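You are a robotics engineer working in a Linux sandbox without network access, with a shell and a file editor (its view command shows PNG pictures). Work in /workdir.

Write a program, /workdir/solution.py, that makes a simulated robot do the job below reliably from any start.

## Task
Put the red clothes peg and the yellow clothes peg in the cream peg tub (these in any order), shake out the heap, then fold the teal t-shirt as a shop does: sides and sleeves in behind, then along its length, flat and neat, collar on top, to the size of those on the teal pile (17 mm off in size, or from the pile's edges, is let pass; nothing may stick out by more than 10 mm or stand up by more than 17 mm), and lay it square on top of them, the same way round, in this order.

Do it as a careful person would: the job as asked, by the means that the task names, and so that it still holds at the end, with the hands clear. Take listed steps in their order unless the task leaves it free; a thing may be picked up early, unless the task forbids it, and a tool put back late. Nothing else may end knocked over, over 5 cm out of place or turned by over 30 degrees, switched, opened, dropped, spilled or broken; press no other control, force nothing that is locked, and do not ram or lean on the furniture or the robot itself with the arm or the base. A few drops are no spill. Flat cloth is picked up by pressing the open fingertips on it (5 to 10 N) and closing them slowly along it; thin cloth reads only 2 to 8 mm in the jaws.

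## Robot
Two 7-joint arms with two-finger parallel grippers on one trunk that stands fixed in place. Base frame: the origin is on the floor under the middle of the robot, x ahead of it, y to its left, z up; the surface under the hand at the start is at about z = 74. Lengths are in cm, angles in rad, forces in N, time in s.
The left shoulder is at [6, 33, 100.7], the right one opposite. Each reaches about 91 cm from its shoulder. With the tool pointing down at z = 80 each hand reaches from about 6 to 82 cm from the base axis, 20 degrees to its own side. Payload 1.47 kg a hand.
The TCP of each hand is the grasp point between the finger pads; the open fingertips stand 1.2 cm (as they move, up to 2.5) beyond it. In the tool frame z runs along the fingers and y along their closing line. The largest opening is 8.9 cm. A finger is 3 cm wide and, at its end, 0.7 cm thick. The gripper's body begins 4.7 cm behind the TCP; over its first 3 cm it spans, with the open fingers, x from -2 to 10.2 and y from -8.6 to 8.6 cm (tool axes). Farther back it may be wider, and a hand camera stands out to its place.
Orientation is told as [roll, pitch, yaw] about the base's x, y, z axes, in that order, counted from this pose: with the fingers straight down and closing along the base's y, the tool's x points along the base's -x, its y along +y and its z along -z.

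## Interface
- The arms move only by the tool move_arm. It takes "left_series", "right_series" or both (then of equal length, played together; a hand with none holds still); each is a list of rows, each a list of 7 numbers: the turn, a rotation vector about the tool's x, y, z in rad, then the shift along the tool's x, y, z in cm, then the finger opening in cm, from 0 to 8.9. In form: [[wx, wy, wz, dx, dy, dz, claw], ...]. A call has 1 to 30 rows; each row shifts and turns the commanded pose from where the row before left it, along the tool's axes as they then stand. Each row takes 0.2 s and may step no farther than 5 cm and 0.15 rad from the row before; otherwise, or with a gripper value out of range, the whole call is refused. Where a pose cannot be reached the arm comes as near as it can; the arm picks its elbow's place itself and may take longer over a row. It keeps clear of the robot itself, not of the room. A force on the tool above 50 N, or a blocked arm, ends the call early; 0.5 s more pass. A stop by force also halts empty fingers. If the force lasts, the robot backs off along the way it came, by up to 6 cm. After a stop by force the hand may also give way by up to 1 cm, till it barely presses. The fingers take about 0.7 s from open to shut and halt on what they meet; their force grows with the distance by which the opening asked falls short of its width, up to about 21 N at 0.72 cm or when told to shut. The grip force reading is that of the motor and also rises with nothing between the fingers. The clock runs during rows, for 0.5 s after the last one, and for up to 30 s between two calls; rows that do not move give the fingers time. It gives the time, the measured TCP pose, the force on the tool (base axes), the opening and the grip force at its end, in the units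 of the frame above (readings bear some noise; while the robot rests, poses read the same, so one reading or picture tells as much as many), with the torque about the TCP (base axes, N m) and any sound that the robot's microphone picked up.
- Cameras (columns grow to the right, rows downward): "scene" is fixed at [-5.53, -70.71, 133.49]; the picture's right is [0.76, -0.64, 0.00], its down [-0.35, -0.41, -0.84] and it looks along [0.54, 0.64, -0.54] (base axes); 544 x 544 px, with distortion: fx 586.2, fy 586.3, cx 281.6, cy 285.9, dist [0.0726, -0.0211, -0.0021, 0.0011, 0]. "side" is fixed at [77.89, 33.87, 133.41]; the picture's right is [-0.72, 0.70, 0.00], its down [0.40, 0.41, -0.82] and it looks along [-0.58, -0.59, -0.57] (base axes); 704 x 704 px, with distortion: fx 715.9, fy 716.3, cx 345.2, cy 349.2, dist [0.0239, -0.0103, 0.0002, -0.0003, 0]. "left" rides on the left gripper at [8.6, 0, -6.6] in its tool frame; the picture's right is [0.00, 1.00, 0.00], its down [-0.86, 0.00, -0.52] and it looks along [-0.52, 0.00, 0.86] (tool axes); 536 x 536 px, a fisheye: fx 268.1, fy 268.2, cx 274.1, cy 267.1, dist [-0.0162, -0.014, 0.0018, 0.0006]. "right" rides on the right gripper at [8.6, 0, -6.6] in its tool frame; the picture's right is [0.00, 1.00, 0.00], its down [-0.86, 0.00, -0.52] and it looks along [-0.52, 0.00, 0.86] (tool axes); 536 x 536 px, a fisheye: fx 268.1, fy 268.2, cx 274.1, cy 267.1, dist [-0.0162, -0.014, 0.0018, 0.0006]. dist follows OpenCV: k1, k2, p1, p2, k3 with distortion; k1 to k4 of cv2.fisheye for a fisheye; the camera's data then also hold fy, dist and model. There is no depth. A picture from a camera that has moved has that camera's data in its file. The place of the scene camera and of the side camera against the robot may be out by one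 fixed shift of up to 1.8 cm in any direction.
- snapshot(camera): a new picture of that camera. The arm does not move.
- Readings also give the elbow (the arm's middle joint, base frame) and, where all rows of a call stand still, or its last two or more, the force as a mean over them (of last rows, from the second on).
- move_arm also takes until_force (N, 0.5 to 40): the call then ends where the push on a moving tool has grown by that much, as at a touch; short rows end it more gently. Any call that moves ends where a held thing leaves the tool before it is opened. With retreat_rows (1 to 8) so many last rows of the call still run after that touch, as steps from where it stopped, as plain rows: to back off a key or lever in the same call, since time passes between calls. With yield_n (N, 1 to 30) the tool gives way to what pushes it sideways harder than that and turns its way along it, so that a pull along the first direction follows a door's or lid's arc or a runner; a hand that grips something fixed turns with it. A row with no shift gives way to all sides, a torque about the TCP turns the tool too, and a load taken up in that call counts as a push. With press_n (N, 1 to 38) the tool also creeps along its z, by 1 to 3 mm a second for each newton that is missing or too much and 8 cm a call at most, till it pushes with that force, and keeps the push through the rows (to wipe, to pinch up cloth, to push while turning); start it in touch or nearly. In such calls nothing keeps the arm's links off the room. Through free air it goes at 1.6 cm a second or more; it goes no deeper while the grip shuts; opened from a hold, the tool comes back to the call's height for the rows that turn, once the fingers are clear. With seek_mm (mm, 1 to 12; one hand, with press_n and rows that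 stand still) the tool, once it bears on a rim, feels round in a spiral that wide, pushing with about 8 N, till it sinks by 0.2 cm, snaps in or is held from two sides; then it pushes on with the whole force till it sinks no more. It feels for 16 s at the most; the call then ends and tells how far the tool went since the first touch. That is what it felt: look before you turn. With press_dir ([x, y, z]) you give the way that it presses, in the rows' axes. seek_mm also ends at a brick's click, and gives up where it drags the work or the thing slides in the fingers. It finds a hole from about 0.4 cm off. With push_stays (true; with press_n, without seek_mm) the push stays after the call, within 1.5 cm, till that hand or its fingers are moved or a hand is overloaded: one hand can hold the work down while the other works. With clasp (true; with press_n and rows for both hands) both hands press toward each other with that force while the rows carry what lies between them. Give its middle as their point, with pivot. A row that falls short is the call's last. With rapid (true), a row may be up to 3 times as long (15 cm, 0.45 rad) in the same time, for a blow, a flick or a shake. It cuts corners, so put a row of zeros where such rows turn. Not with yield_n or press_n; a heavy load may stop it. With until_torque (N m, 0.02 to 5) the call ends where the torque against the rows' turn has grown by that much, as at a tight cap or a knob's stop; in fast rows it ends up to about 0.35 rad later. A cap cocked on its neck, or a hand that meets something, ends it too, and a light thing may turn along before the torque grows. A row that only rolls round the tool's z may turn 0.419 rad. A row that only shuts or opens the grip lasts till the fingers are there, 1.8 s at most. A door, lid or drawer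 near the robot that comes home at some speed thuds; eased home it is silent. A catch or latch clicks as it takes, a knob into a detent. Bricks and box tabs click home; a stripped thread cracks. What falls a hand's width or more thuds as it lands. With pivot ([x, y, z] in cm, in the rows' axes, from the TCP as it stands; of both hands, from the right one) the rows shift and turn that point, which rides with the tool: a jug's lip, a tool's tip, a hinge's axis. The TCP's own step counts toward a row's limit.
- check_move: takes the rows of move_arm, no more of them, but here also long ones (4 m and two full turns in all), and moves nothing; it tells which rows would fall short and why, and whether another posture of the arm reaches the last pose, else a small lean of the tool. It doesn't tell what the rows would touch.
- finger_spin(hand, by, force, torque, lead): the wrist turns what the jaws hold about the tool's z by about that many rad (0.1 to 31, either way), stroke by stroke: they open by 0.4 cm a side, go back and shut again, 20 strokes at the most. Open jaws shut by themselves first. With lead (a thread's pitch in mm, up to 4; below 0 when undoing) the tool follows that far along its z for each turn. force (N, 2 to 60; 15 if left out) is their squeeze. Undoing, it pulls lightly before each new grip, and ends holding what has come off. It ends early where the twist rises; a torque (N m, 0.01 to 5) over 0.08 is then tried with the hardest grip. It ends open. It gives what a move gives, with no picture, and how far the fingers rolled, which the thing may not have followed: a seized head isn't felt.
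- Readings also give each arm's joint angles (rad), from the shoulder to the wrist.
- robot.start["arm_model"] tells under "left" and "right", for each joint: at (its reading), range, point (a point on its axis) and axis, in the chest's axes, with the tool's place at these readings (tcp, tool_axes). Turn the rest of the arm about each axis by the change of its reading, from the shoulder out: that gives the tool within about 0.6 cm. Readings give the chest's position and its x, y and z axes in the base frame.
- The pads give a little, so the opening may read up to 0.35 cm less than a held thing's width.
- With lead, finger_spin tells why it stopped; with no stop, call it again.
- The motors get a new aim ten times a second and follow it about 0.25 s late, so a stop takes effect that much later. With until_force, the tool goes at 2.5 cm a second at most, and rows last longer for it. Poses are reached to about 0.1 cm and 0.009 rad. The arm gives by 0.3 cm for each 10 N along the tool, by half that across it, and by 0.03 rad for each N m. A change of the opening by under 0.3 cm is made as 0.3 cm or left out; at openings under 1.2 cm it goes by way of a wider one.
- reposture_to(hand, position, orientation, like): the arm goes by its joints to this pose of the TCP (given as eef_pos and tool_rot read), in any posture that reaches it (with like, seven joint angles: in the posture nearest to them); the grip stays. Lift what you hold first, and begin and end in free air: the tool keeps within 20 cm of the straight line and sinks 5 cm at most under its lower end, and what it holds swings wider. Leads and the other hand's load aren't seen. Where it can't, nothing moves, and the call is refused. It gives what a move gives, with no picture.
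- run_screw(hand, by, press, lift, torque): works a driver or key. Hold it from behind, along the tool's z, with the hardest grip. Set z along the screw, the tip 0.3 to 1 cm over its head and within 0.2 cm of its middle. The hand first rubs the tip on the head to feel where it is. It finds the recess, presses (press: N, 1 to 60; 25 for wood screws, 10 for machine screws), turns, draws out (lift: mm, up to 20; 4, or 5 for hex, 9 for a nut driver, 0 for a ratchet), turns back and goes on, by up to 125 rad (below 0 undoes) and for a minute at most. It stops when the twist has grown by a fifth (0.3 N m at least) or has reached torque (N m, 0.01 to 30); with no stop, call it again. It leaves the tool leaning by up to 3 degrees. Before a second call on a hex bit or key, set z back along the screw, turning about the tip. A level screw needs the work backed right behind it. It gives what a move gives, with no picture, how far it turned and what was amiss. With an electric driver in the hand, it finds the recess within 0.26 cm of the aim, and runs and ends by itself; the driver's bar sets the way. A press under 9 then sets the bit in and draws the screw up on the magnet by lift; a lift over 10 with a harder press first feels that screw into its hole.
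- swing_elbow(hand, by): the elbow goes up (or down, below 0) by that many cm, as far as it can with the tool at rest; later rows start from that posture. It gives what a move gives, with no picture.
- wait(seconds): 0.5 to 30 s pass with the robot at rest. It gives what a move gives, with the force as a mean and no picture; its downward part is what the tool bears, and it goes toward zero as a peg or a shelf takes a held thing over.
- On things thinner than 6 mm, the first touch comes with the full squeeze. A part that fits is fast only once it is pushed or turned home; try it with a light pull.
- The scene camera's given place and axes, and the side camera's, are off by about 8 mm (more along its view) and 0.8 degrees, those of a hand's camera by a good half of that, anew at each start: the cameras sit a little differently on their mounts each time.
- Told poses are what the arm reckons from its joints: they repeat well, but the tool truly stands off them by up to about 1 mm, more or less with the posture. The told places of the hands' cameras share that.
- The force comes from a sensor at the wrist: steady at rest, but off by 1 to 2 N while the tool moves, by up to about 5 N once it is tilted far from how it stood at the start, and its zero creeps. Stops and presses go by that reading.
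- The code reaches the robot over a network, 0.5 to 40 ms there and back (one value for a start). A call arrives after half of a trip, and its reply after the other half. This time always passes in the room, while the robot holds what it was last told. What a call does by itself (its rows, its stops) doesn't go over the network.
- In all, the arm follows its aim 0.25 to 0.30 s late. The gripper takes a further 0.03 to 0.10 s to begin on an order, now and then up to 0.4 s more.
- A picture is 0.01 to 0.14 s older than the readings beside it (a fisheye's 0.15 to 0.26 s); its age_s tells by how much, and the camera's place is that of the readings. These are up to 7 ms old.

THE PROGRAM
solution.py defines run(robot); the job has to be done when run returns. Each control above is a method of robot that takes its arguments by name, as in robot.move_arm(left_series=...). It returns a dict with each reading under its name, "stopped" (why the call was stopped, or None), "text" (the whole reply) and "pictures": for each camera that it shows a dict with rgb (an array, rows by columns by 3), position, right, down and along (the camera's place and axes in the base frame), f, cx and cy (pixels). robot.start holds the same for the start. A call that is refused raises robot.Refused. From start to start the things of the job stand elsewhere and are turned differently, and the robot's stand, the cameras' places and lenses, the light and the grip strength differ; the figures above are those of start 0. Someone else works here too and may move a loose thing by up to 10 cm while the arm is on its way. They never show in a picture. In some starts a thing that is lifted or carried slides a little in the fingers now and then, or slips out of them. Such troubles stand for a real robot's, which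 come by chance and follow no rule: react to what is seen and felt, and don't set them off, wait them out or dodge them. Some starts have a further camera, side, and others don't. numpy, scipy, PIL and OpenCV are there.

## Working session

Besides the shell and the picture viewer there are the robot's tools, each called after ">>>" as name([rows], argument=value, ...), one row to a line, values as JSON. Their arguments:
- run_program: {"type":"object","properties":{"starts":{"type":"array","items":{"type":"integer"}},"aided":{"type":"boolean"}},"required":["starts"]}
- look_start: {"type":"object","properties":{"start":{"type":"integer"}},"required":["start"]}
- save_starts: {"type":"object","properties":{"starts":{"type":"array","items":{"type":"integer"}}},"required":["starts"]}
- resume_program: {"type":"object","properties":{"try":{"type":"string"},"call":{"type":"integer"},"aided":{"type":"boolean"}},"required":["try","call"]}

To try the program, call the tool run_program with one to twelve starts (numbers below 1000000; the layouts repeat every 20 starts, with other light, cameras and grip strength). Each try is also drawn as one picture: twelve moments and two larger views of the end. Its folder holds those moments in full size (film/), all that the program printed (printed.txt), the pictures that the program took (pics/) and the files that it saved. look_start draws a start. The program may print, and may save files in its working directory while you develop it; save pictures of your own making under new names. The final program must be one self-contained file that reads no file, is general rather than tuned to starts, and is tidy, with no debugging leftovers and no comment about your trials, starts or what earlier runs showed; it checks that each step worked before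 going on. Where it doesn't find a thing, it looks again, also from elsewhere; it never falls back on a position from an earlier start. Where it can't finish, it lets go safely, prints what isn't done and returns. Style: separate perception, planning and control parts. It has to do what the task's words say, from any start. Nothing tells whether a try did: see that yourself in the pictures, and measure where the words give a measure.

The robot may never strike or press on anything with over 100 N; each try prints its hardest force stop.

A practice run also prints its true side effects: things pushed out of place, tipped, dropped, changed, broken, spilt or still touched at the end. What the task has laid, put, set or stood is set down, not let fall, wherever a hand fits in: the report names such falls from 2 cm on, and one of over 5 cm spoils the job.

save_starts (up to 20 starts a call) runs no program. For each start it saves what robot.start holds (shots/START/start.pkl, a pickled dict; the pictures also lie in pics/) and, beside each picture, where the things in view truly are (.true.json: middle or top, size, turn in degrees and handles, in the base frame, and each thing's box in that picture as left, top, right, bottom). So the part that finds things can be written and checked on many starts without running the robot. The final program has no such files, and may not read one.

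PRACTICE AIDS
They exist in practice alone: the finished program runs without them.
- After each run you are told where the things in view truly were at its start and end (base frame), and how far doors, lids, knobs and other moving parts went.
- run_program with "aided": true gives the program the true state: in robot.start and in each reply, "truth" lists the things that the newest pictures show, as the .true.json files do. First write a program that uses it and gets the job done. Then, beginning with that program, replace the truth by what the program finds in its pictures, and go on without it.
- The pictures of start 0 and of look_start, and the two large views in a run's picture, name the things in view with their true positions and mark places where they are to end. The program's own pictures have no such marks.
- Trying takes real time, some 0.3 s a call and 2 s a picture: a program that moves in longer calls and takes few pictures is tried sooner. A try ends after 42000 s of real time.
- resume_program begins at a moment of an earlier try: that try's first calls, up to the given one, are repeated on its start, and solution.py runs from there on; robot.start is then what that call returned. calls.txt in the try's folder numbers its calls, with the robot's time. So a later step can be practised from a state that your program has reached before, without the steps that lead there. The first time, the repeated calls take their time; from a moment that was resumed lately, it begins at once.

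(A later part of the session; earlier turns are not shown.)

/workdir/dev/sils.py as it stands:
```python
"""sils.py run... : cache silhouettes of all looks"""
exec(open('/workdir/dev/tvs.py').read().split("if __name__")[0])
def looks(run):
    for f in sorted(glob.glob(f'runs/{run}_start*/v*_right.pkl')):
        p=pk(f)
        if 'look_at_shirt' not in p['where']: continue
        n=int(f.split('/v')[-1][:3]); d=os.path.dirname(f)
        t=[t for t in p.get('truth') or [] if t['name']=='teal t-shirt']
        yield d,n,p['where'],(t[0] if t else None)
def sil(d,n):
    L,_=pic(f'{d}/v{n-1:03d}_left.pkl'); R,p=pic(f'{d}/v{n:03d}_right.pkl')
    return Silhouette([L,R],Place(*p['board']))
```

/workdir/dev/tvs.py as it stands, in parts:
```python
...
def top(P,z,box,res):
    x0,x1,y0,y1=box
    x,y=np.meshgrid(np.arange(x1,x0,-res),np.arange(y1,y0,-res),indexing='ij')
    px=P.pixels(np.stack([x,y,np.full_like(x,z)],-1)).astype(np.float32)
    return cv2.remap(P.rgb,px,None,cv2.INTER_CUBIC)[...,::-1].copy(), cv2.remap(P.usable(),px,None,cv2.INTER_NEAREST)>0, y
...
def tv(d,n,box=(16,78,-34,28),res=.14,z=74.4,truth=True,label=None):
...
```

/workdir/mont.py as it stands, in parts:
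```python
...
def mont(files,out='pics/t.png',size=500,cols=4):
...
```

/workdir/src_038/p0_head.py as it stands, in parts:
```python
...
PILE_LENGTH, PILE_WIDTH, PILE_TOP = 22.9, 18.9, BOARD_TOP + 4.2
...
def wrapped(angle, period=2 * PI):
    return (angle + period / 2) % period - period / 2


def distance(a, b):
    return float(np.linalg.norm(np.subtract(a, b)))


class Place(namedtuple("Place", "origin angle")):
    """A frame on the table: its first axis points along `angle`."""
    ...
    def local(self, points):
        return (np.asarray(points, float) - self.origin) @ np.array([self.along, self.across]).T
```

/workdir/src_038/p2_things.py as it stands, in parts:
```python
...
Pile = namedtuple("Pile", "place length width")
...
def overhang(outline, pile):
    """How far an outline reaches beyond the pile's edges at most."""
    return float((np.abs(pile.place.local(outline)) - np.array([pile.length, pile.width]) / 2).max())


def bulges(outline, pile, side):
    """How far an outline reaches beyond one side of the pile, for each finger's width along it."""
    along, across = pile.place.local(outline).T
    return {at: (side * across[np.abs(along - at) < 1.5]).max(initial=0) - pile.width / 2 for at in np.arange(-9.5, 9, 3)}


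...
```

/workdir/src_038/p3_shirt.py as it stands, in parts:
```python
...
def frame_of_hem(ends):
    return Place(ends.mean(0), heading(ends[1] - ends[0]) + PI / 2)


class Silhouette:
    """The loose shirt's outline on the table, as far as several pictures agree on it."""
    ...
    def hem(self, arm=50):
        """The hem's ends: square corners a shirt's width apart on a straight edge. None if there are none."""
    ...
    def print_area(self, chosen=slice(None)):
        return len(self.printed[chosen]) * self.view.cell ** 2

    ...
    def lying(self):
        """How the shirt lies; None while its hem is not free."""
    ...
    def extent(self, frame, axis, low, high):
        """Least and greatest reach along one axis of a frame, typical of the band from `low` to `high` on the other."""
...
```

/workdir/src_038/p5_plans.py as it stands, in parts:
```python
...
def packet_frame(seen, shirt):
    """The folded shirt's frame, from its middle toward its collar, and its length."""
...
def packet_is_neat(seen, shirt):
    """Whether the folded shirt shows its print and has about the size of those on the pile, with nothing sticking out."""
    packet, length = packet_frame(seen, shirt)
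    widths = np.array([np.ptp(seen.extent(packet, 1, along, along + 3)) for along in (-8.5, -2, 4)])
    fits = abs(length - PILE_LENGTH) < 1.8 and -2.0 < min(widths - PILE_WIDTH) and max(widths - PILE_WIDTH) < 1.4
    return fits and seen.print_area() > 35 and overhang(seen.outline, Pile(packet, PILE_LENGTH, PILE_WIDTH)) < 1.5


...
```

```bash
cd /workdir && cat > dev/pk8.py <<'EOF'
"""pk8.py run: every fold attempt: flat, after each fold; measures of the packet"""
exec(open('/workdir/dev/sils.py').read())
run=sys.argv[1]; only=sys.argv[2:]; ims=[]
rows={}
for d,n,w,t in looks(run): rows.setdefault(d,[]).append((n,w,t))
for d,L in rows.items():
    for k,(n,w,t) in enumerate(L):
        if 'fold_over' in w and 'fold_over' not in L[k-1][1]:
            S=sil(d,L[k-1][0]); sh=S.lying().place; ks=[j for j in range(k,min(k+3,len(L))) if 'fold_over' in L[j][1]]
            s=f'{d[-3:]} {n:3d} hem {distance(*S.lying().hem):.1f} neck {[round(float(S.extent(sh,0,a-.6,a+.6)[1]),1) for a in (-5.3,5.3)]}'
            if len(ks)>=2:
                S2=sil(d,L[ks[1]][0]); s+=f' sides {[round(float(np.ptp(S2.extent(sh,1,*b))),1) for b in ((2,8),(12,20),(24,30),(33,39))]} neck {[round(float(S2.extent(sh,0,a-.6,a+.6)[1]),1) for a in (-5.3,5.3)]}'
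            if len(ks)==3:
                S3=sil(d,L[ks[2]][0]); P,l=packet_frame(S3,sh)
                s+=f' | len {l:.1f} neckLR {[round(float(S3.extent(P,0,a-.6,a+.6)[1]),1) for a in (5.3,-5.3)]} w {[round(float(np.ptp(S3.extent(P,1,a,a+3))),1) for a in (-8.5,-2,4)]} over {overhang(S3.outline,Pile(P,PILE_LENGTH,PILE_WIDTH)):.1f} print {S3.print_area():.0f} {packet_is_neat(S3,sh)}'
            print(s,flush=True)
            if f'{d[-3:]}:{n}' in only:
                for j in [k-1]+ks+[ks[-1]]*(3-len(ks)): ims.append(tv(d,L[j][0],box=(20,78,-30,26),res=.12,truth=False))
if ims: mont(ims,size=400,cols=4)
EOF
timeout 570 python dev/pk8.py 038 201:89 201:217 205:146 207:89
```

```text
200  88 hem 30.6 neck [42.9, 42.8] sides [17.7, 17.8, 17.7, 17.8] neck [42.7, 42.9] | len 21.7 neckLR [11.0, 10.7] w [17.7, 18.0, 18.1] over -0.0 print 52 True
201  89 hem 30.6 neck [43.9, 43.8] sides [18.9, 18.8, 18.0, 17.7] neck [43.8, 43.7] | len 20.8 neckLR [9.8, 11.0] w [18.9, 19.2, 19.0] over 0.2 print 55 False
201 217 hem 30.5 neck [41.8, 41.9] sides [16.0, 17.5, 17.6, 17.8] neck [41.7, 41.7] | len 21.2 neckLR [10.8, 10.4] w [17.5, 16.9, 16.3] over -0.3 print 58 False
201 376 hem 28.5 neck [43.4, 43.2] sides [17.0, 17.9, 17.3, 17.2] neck [43.4, 43.3] | len 21.8 neckLR [10.7, 11.1] w [18.0, 17.8, 17.1] over -0.2 print 53 True
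202  87 hem 29.9 neck [42.0, 43.5] sides [17.9, 18.2, 17.9, 18.1] neck [42.0, 43.3] | len 21.5 neckLR [10.5, 11.0] w [18.1, 18.3, 18.4] over 0.0 print 51 True
202 326 hem 30.6 neck [42.8, 43.0] sides [18.8, 18.3, 17.9, 18.0] neck [42.8, 43.2] | len 21.6 neckLR [10.9, 10.7] w [18.5, 19.0, 18.8] over 0.1 print 51 True
203 125 hem 31.2 neck [43.6, 43.4] sides [17.5, 17.8, 17.7, 17.9] neck [43.6, 43.1] | len 21.5 neckLR [10.7, 10.7] w [17.7, 17.7, 17.6] over 0.0 print 50 True
204  88 hem 31.2 neck [42.8, 43.1] sides [18.3, 18.3, 17.7, 17.7] neck [42.7, 43.0] | len 22.1 neckLR [10.7, 11.4] w [18.1, 18.5, 18.3] over 0.6 print 53 True
205 146 hem 30.3 neck [43.4, 43.6] sides [16.5, 17.8, 17.7, 17.4] neck [43.6, 43.4] | len 22.3 neckLR [10.4, 11.9] w [17.9, 17.6, 16.8] over 0.9 print 50 False
205 295 hem 28.9 neck [41.9, 42.6] sides [18.5, 19.0, 18.5, 18.0] neck [42.0, 42.6] | len 21.4 neckLR [10.2, 11.2] w [19.0, 19.5, 17.8] over 0.5 print 49 True
207  89 hem 30.6 neck [42.6, 43.8] sides [18.4, 19.4, 26.3, 26.4] neck [42.6, 43.3]
207 189 hem 31.2 neck [43.5, 43.3] sides [17.6, 18.3, 17.9, 17.6] neck [43.2, 43.0] | len 22.0 neckLR [10.5, 11.5] w [18.6, 18.6, 18.2] over 0.0 print 54 True
209 161 hem 28.6 neck [42.2, 42.3] sides [16.9, 18.0, 17.6, 17.4] neck [42.2, 42.3] | len 21.9 neckLR [10.4, 11.5] w [18.4, 18.4, 17.9] over 0.5 print 53 True
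212 124 hem 31.1 neck [43.7, 43.6] sides [18.3, 18.5, 17.8, 17.6] neck [43.3, 43.1] | len 22.2 neckLR [10.7, 11.5] w [18.5, 18.6, 18.3] over 0.2 print 55 True
215  88 hem 31.1 neck [43.0, 42.8] sides [17.4, 17.7, 17.4, 17.6] neck [42.7, 43.0] | len 21.3 neckLR [9.8, 11.6] w [17.7, 17.6, 17.7] over 0.6 print 56 True
217  86 hem 30.9 neck [42.8, 43.0] sides [18.0, 18.2, 17.9, 18.1] neck [42.8, 42.8] | len 21.4 neckLR [10.8, 10.6] w [18.0, 18.3, 17.9] over -0.2 print 51 True
219  88 hem 30.3 neck [43.4, 43.6] sides [18.4, 18.5, 17.9, 18.0] neck [43.1, 43.3] | len 21.7 neckLR [10.2, 11.5] w [18.6, 18.5, 18.8] over 0.2 print 50 True
```

View /workdir/pics/t.png

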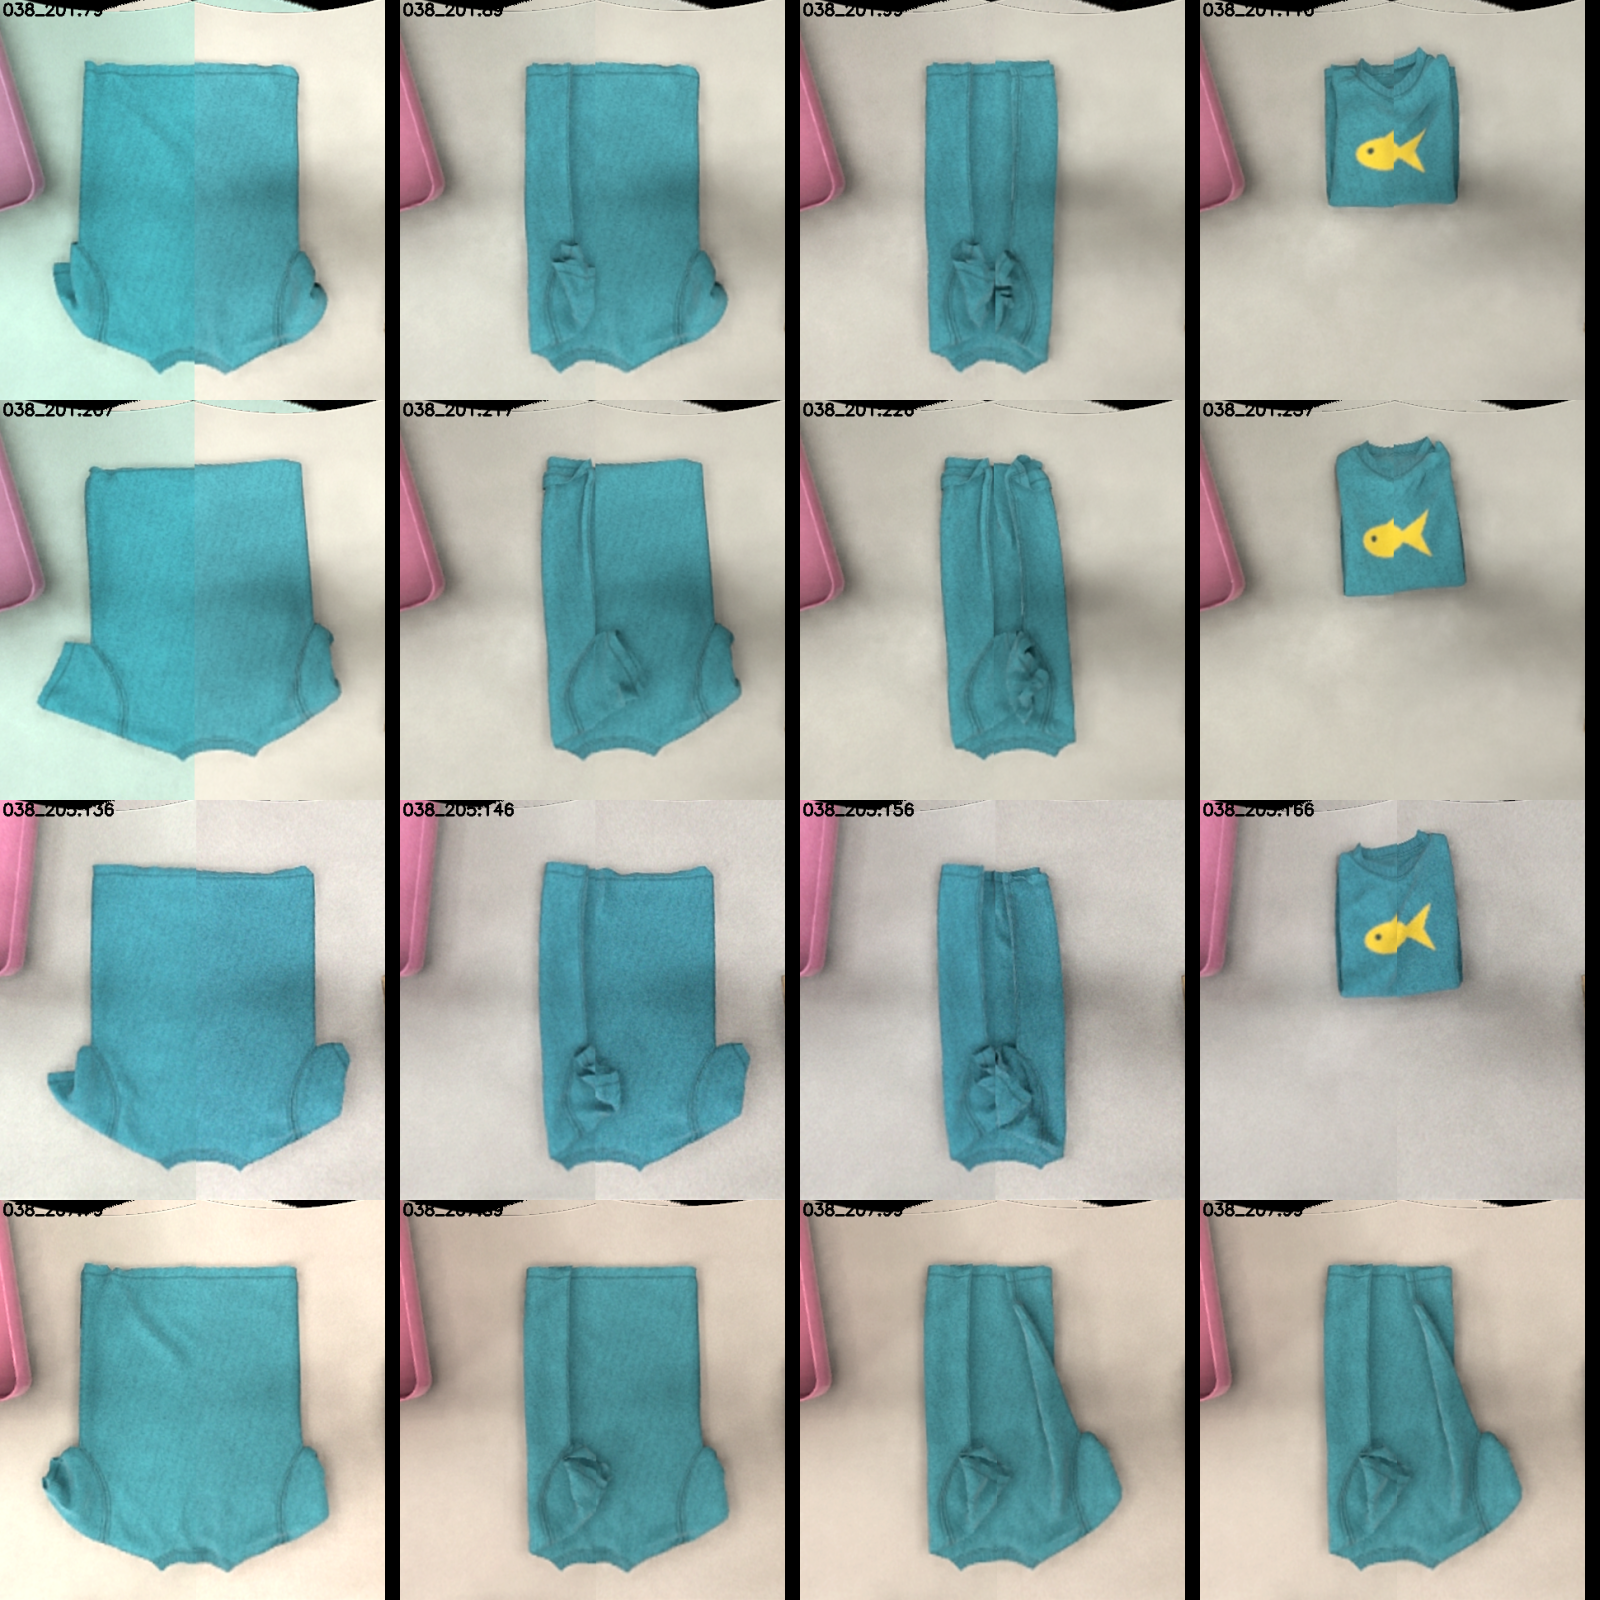

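```bash
cd /workdir && awk '/^#89 /,/^#100 /' runs/038_start207/log.txt | sed -E 's/ j\[[^]]*\]//g' | cut -c1-260; echo; for n in 201 205 209; do grep -B7 "grip was lost" runs/038_start$n/log.txt | sed -E 's/ e\[[^]]*\]//g' | cut -c1-250; echo; done
```

```text
#89 snap right fold_over/look_at_shirt {'own_corners': [[68.3, 1.3, 75.5], [68.2, -17.1, 74.5], [33.4, -18.0, 74.2], [37.4, -2.9, 75.1]], 'neck': [25.9, -2.4, 74.8], 'lies_open': 0.74, 'top_z': 76.6}
   > side_fold (1, [array([-9.34, 15.57]), array([-9.52, 15.77]), array([-9.07, 18.11]), array([-9.09, 19.57])])
#90 t=131.9 rt=1 n=6 fold/fold_over L[33.5, -9.8, 82.8] F[0.3, 0.3, 0.8] g2.94 R[66.5, -16.4, 90.9] F[-0.3, 0.2, 0.1] g3.01  
#91 t=133.2 rt=1 n=4 fold/fold_over L[33.7, -20.9, 79.9] F[0.2, -0.2, 0.7] g2.94 R[66.6, -16.6, 84.1] F[-0.3, 0.0, 0.0] g3.01  
#92 t=136.7 rt=26 n=8 fold/fold_over L[33.7, -20.9, 77.1] F[0.2, -0.5, 1.4] g2.94 R[66.6, -16.5, 76.9] F[-0.5, 0.2, 0.3] g3.01 until_force=15  
#93 t=138.7 rt=29 n=7 fold/fold_over L[33.7, -19.8, 77.0] F[0.5, -1.8, 4.5] g0.12 R[66.6, -15.4, 76.7] F[-0.4, -2.1, 5.6] g0.28 press_n=6  
#94 t=141.6 rt=45 n=12 fold/fold_over L[33.6, -1.7, 78.2] F[-1.0, -1.4, 0.0] g0.09 R[66.3, -5.4, 77.4] F[-0.5, 0.4, 0.8] g0.28  
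#95 t=143.9 rt=25 n=8 fold/fold_over L[33.6, 1.1, 86.8] F[-0.1, -0.8, 1.0] g2.51 R[66.3, -1.8, 85.6] F[0.0, -0.3, 0.2] g2.45  
#96 t=145.8 rt=3 n=6 fold_over/look_at_shirt L[45.0, 11.0, 112.0] F[-0.2, -0.1, 0.9] g8.87 R[45.2, -15.3, 112.0] F[-0.6, 0.2, -0.3] g8.87  
#97 t=147.4 rt=1 reposture left [-0.262, -0.127, 0.714, 1.707, 0.084, 1.527, 0.443] -> [0.485, -0.089, 0.028, 1.702, 0.002, 1.525, 0.513] [8.21, 31.72, 130.39] [ 0.08 -0.04 -0.03]
#98 snap left fold_over/look_at_shirt 
#99 snap right fold_over/look_at_shirt {'own_corners': [[68.3, 1.3, 75.7], [67.4, -5.2, 75.3], [35.3, -17.8, 74.1], [37.8, -2.0, 74.7]], 'neck': [25.9, -2.6, 74.4], 'lies_open': 0.64, 'top_z': 76.6}
   !! Mishap ('a side did not fold in straight',) ['fold']
#100 t=149.3 rt=1 n=5 put_down L[44.9, 10.9, 120.0] F[0.2, -0.6, 0.7] g8.87 e[11, 30, 130] R[45.1, -15.2, 119.9] F[-0.6, 0.1, 0.0] g8.87 e[9, -32, 130]  

   > end_pinches (True, [array([60.74, -3.56]), array([ 51.96, -19.42])])
#274 t=479.1 rt=1 n=6 shake_out/take_up L[60.7, -3.5, 85.0] F[0.1, 0.7, 0.0] g3.15 R[51.9, -19.5, 85.0] F[-0.1, 0.4, 0.0] g3.18  
#275 t=480.2 rt=1 n=3 shake_out/take_up L[60.8, -3.6, 81.0] F[0.4, 0.2, -0.2] g3.15 R[52.0, -19.4, 81.0] F[-0.2, 0.0, 0.3] g3.18  
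#276 t=482.3 rt=7 n=8 shake_out/take_up L[60.7, -3.6, 77.0] F[0.5, 0.3, 0.6] g3.15 R[52.0, -19.4, 77.0] F[0.2, -0.1, -0.1] g3.18 until_force=15  
#277 t=489.7 rt=64 n=7 shake_out/take_up L[60.8, -3.8, 76.7] F[0.4, 0.0, 5.9] g0.35 R[52.1, -19.4, 76.7] F[-0.9, -1.0, 6.9] g0.28 press_n=6  
#278 t=492.6 rt=26 n=12 shake_out/take_up L[41.9, 6.9, 115.1] F[0.4, -0.8, -0.9] g0.32 R[42.0, -10.9, 115.4] F[0.0, 1.1, -0.1] g0.24  
#279 t=494.0 rt=11 n=12 spread_out/shake_out L[44.1, 11.0, 124.0] F[0.2, 0.7, -0.8] g0.32 R[44.1, -15.0, 123.9] F[-0.2, 0.2, 0.2] g0.0 stopped in row 3 (right hand): the held thing left the tool; the commanded pose is now the 
   !! Mishap ('the grip was lost or the way was blocked',) ['spread_out', 'shake_out']

#214 t=394.4 rt=1 n=7 shake_out/take_up L[40.3, 19.7, 85.0] F[-0.1, -0.1, 0.1] g3.35 R[57.1, -7.2, 85.0] F[0.7, 0.2, -0.1] g3.35  
#215 t=395.6 rt=1 n=3 shake_out/take_up L[40.4, 19.4, 80.9] F[-0.1, 0.1, -0.3] g3.35 R[57.0, -7.1, 81.0] F[0.5, 0.3, 0.2] g3.35  
#216 t=398.5 rt=16 n=8 shake_out/take_up L[40.3, 19.6, 77.1] F[0.1, -0.3, 1.0] g3.16 R[57.0, -7.1, 77.0] F[0.5, 0.5, 0.5] g3.16 until_force=15  
#217 t=406.2 rt=86 n=7 shake_out/take_up L[40.4, 19.5, 76.7] F[0.1, 1.0, 6.9] g0.53 R[57.0, -7.0, 76.8] F[1.2, 1.0, 4.7] g0.47 press_n=6  
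#218 t=409.6 rt=41 n=14 shake_out/take_up L[42.1, 12.6, 115.4] F[0.1, -0.5, -0.2] g0.53 R[41.8, -17.3, 115.4] F[0.4, 0.3, 0.0] g0.47  
#219 t=414.0 rt=45 n=12 spread_out/shake_out L[41.2, 12.8, 115.4] F[-0.1, -0.3, 0.1] g0.53 R[40.8, -17.3, 115.4] F[0.2, 0.3, 0.2] g0.47  
#221 t=417.3 rt=32 n=23 spread_out/shake_out L[41.2, 17.7, 115.4] F[0.1, -0.1, -0.3] g0.47 R[40.8, -22.3, 115.4] F[0.5, 0.4, 0.3] g0.0 until_force=3 stopped in row 15 (right hand): the held thing left the tool; the commanded pose is now th 
   !! Mishap ('the grip was lost or the way was blocked',) ['spread_out', 'shake_out']

#90 t=138.3 rt=2 n=8 shake_out/take_up L[34.6, 17.1, 85.0] F[-0.1, 0.4, 0.4] g3.35 R[37.2, -18.8, 85.0] F[-0.2, -0.2, 0.3] g3.31  
#91 t=139.4 rt=1 n=3 shake_out/take_up L[34.7, 17.1, 81.0] F[0.0, 0.1, 0.5] g3.35 R[37.2, -18.8, 81.0] F[-0.1, -0.2, 0.1] g3.31  
#92 t=142.2 rt=30 n=8 shake_out/take_up L[34.7, 17.1, 77.0] F[-0.1, -0.1, 0.6] g3.17 R[37.2, -18.8, 77.1] F[-0.8, -0.5, 3.6] g3.02 until_force=15  
#93 t=149.6 rt=162 n=7 shake_out/take_up L[34.9, 17.0, 76.7] F[0.7, -0.6, 6.1] g0.47 R[37.3, -18.7, 77.0] F[1.0, -0.5, 6.0] g0.65 press_n=6  
#94 t=152.3 rt=68 n=11 shake_out/take_up L[42.0, 13.0, 115.5] F[-0.1, 0.3, 0.2] g0.43 R[41.9, -17.0, 115.5] F[0.1, -0.1, -0.4] g0.58  
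#95 t=157.5 rt=114 n=12 spread_out/shake_out L[41.0, 13.0, 115.5] F[-0.1, -0.2, 0.2] g0.43 R[41.0, -17.0, 115.6] F[0.2, -0.3, -0.3] g0.58  
#97 t=161.8 rt=115 n=23 spread_out/shake_out L[41.0, 19.8, 115.5] F[-0.3, 0.3, 0.0] g0.43 R[41.1, -23.8, 115.4] F[0.1, -0.5, -0.1] g0.0 until_force=3 stopped in row 20 (right hand): the held thing left the tool; the commanded pose is now th 
   !! Mishap ('the grip was lost or the way was blocked',) ['spread_out', 'shake_out']
```

```bash
cd /workdir && timeout 570 python dev/pk8.py 035 2>&1 | cut -c1-200; cat > dev/pk6.py <<'EOF'
exec(open('/workdir/dev/cl.py').read())
class V: cell=.15
def mk(x):
    S=Silhouette.__new__(Silhouette); S.outline,S.points,S.printed=x; S.view=V; return S
for f in sorted(glob.glob('keep/sil036_*.pk')):
    X=pk(f); S0=mk(X[-5]); h=S0.hem()
    if h is None: print(f,'?'); continue
    sh=frame_of_hem(h); S3=mk(X[-2]); P,l=packet_frame(S3,sh)
    print(f[-6:-3],f'len {l:.1f} neckLR {[round(float(S3.extent(P,0,a-.6,a+.6)[1]),1) for a in (5.3,-5.3)]} w {[round(float(np.ptp(S3.extent(P,1,a,a+3))),1) for a in (-8.5,-2,4)]}')
EOF
python dev/pk6.py
```

```text
132 111 hem 32.1 neck [41.6, 41.5] sides [15.9, 17.3, 17.5, 17.5] neck [41.4, 41.4] | len 20.7 neckLR [10.1, 10.6] w [17.3, 17.1, 17.2] over -0.4 print 55 False
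134 144 hem 31.1 neck [42.2, 42.3] sides [16.3, 17.2, 17.3, 17.3] neck [42.1, 42.0] | len 21.6 neckLR [10.9, 10.7] w [17.3, 17.1, 16.6] over -0.4 print 51 False
141  64 hem 30.6 neck [43.2, 43.5] sides [17.2, 17.7, 17.8, 18.3] neck [43.1, 43.5] | len 21.0 neckLR [10.2, 10.8] w [17.6, 17.9, 17.7] over -0.1 print 53 False
143 145 hem 31.2 neck [43.8, 43.7] sides [16.4, 17.4, 17.6, 17.7] neck [43.5, 43.5] | len 21.2 neckLR [10.2, 11.0] w [17.8, 17.6, 17.3] over -0.3 print 54 True
145  65 hem 30.3 neck [42.8, 43.9] sides [16.8, 17.7, 18.0, 18.1] neck [42.8, 43.9] | len 21.7 neckLR [10.8, 10.9] w [18.0, 18.0, 17.6] over -0.3 print 56 True
148 143 hem 31.7 neck [42.8, 42.6] sides [17.5, 17.3, 16.9, 16.8] neck [42.5, 42.0] | len 20.9 neckLR [10.6, 10.3] w [17.5, 17.8, 17.4] over -0.2 print 50 False
151 175 hem 31.1 neck [43.1, 43.4] sides [17.0, 17.5, 17.4, 17.6] neck [42.8, 43.0] | len 21.1 neckLR [11.2, 9.9] w [17.6, 17.6, 17.3] over -0.2 print 54 True
152 207 hem 30.8 neck [44.1, 44.2] sides [18.0, 18.4, 18.0, 18.0] neck [44.0, 43.5] | len 21.2 neckLR [10.3, 10.8] w [18.5, 18.3, 17.9] over -0.1 print 54 True
153 150 hem 32.5 neck [43.4, 43.5] sides [17.2, 17.2, 16.7, 16.8] neck [43.2, 43.2] | len 21.8 neckLR [11.0, 10.8] w [16.9, 17.3, 17.1] over 0.1 print 49 True
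154 149 hem 31.8 neck [43.3, 42.8] sides [17.2, 17.5, 17.0, 17.2] neck [43.0, 42.4] | len 21.1 neckLR [10.8, 10.3] w [18.3, 20.0, 18.5] over 1.8 print 54 False
171 243 hem 31.4 neck [42.5, 42.4] sides [17.3, 17.9, 17.8, 17.9] neck [42.4, 42.4] | len 21.8 neckLR [10.8, 11.0] w [17.8, 18.0, 17.8] over -0.2 print 53 True
174 111 hem 29.9 neck [43.9, 44.1] sides [18.6, 19.0, 18.7, 18.5] neck [43.9, 43.9] | len 21.8 neckLR [10.2, 11.6] w [20.0, 19.2, 18.6] over 0.6 print 54 True
161 len 21.7 neckLR [11.1, 10.6] w [18.6, 18.9, 18.6]
163 len 21.6 neckLR [11.2, 10.4] w [18.2, 18.1, 16.9]
166 len 22.7 neckLR [11.4, 11.3] w [18.3, 18.6, 18.6]
168 len 22.6 neckLR [11.2, 11.4] w [18.6, 18.6, 18.0]
169 len 21.3 neckLR [10.3, 11.1] w [18.5, 19.1, 19.1]
170 len 22.5 neckLR [10.8, 11.7] w [18.5, 18.6, 18.3]
172 len 22.2 neckLR [10.1, 12.0] w [18.3, 18.5, 18.3]
173 len 22.3 neckLR [11.7, 10.6] w [19.0, 18.7, 17.7]
176 len 22.0 neckLR [10.9, 11.1] w [17.7, 17.6, 17.1]
178 len 22.5 neckLR [10.9, 11.6] w [18.4, 18.4, 17.8]
191 len 22.0 neckLR [11.5, 10.5] w [18.8, 18.8, 18.1]
194 len 22.5 neckLR [10.6, 12.0] w [18.9, 19.5, 18.9]
```

```bash
cd /workdir && timeout 570 python dev/pk8.py 038 209:161 205:295 215:88 202:87 >/dev/null; cat runs/0{24,30,35,38}_start*/log.txt 2>/dev/null | grep "press_n=6" | grep -oE " g[0-9.]+" | tr -d ' g' | awk '{b=int($1*20)/20; c[b]++} END{for(k in c) print k, c[k]}' | sort -n | head -12
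```

```text
0 7
0.1 1
0.15 14
0.2 74
0.25 78
0.3 94
0.35 98
0.4 160
0.45 106
0.5 42
0.55 27
0.6 33
```

View /workdir/pics/t.png

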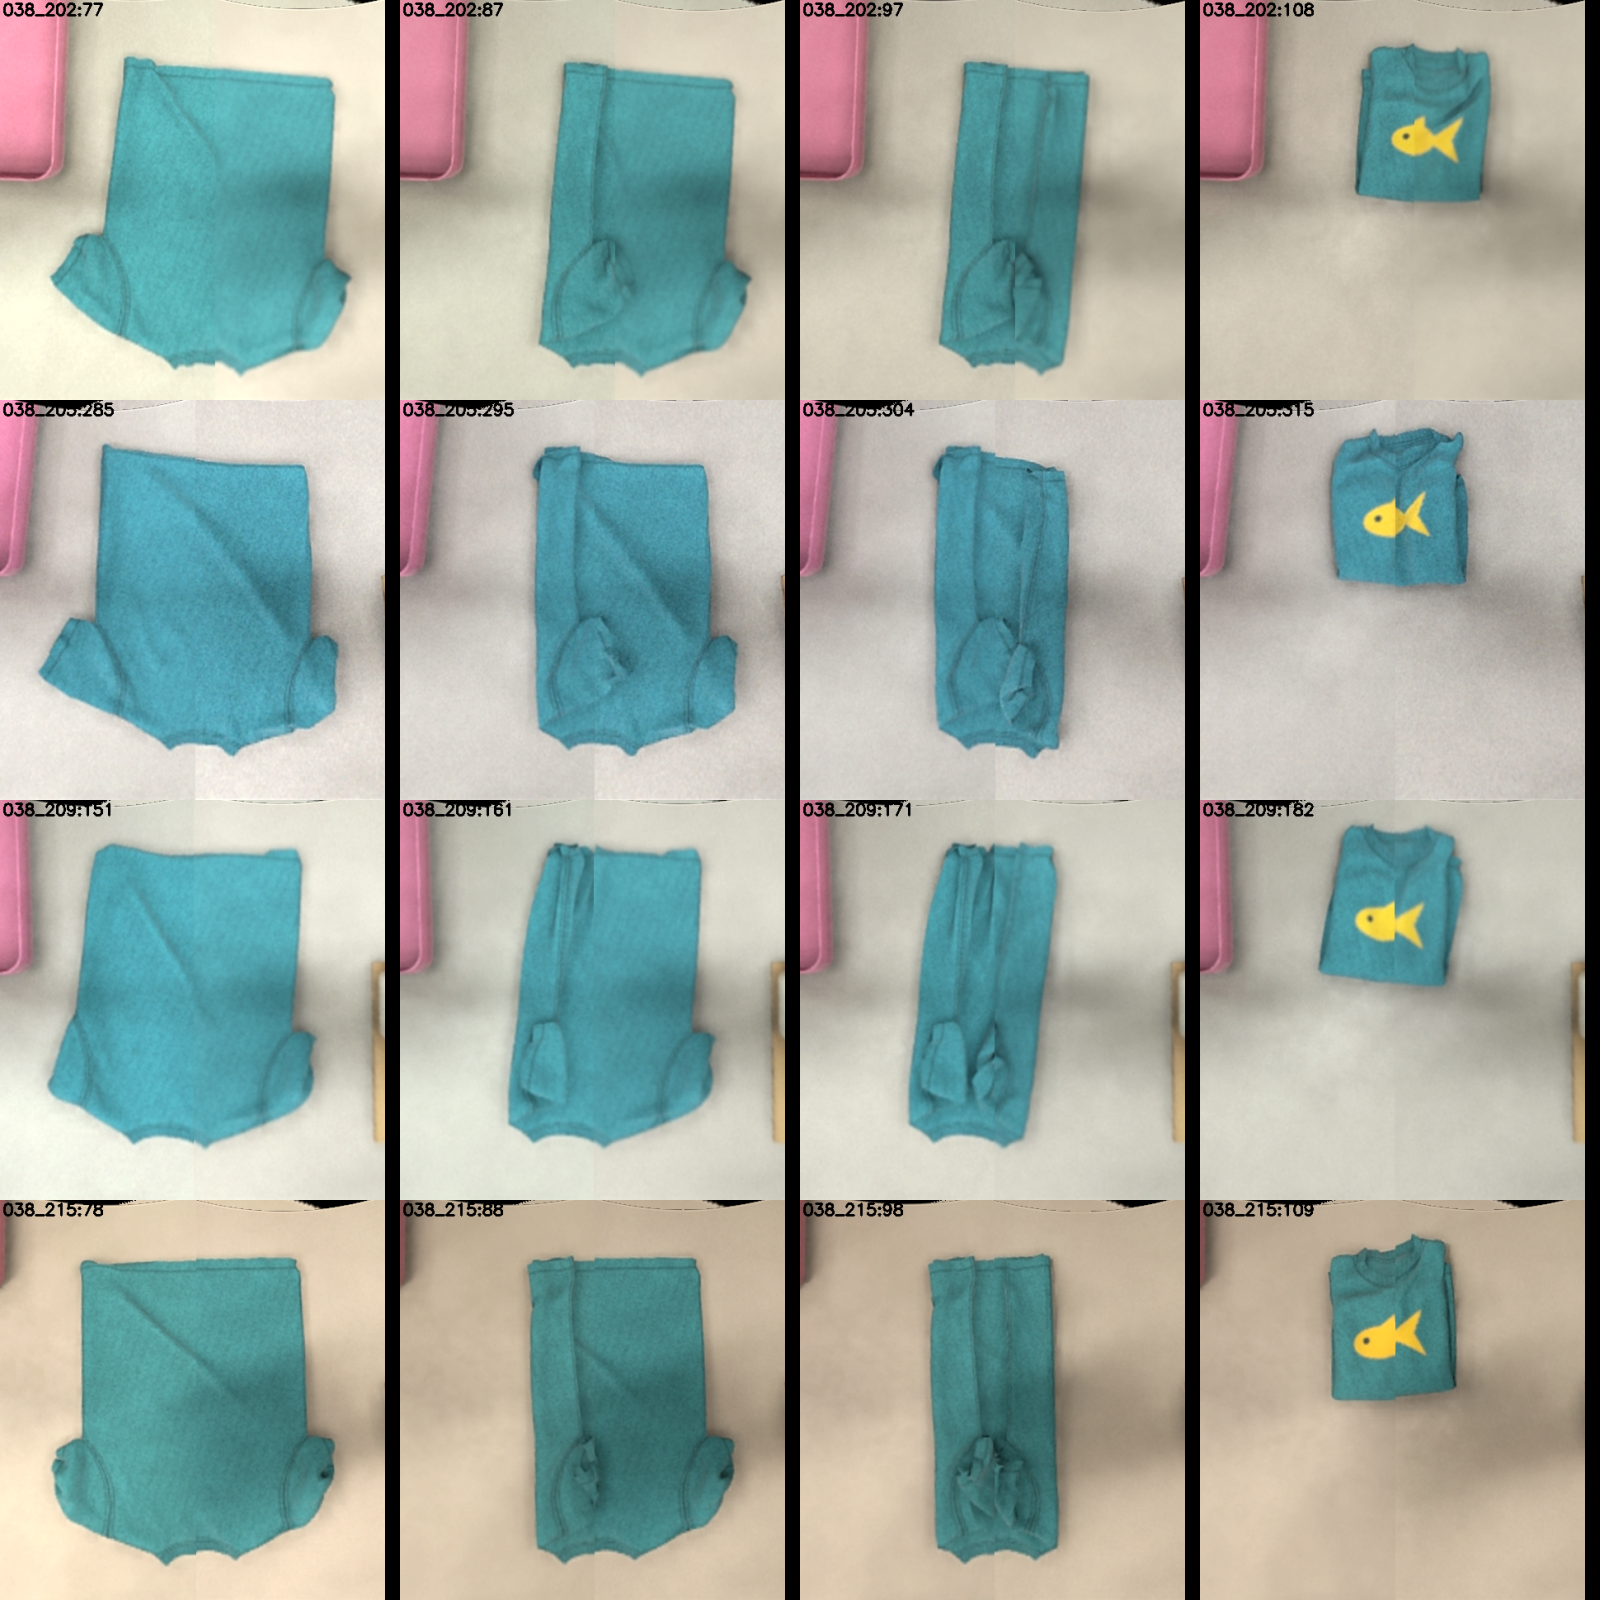

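```bash
cd /workdir && cat > dev/off.py <<'EOF'
exec(open('/workdir/dev/cl.py').read())
O=[]
for d in sorted(glob.glob('runs/03[58]_start*')):
    ps=sorted(glob.glob(d+'/p*.pk')); 
    fs=[f for f in sorted(glob.glob(d+'/v*_right.pkl')) if 'trace_pile' in pk(f)['where']]
    q=pk(ps[1]); fr=Place(*q['pile'][0]); T=pk(fs[0])['truth']; top=max([t for t in T if t['name']=='folded teal t-shirt'],key=lambda t:t['centre'][2])
    O.append([*fr.local(top['centre'][:2]),wrapped(np.radians(top['yaw']+90)-fr.angle)])
    if '038' in d:
        s=''
        for f in ps[1:-1]:
            q=pk(f)
            if not np.allclose(q['pile'][0][0],fr.origin): break
            P=Pile(fr,PILE_LENGTH,PILE_WIDTH); s+=f" | L {max(bulges(q['outline'],P,1).values()):5.2f} R {max(bulges(q['outline'],P,-1).values()):5.2f} all {overhang(q['outline'],P):.2f}"
        print(d[-3:],s)
print(np.mean(O,0).round(3),np.std(O,0).round(3))
EOF
timeout 500 python dev/off.py
```

```text
200  | L  0.33 R -0.16 all 0.33 | L  0.05 R -0.06 all 0.16
201  | L -0.24 R  0.63 all 0.63 | L -0.24 R  0.13 all 0.15
202  | L  0.31 R  0.71 all 0.98 | L  0.05 R  0.17 all 0.80 | L -0.05 R -0.13 all 0.98
203  | L  0.11 R -0.01 all 0.11
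204  | L  0.35 R  0.82 all 0.82 | L -0.05 R  0.50 all 0.76 | L -0.19 R  0.31 all 0.76
205  | L  0.91 R  0.88 all 0.91 | L  0.63 R  0.08 all 0.98 | L  0.31 R  0.09 all 0.99
207  | L  0.40 R -0.42 all 0.40 | L  0.04 R -0.36 all 0.09
209  | L  0.51 R  0.31 all 0.61 | L  0.42 R -0.18 all 0.61 | L  0.24 R -0.18 all 0.71
212  | L  0.59 R  0.20 all 0.59 | L  0.07 R  0.35 all 0.57 | L  0.09 R  0.06 all 0.67
215  | L  0.19 R  0.53 all 1.11 | L -0.10 R  0.14 all 1.11 | L -0.16 R -0.17 all 1.11
217  | L  0.08 R  0.28 all 0.52
219  | L  0.38 R  0.31 all 0.38
[-0.176 -0.248  0.014] [0.108 0.063 0.006]
```

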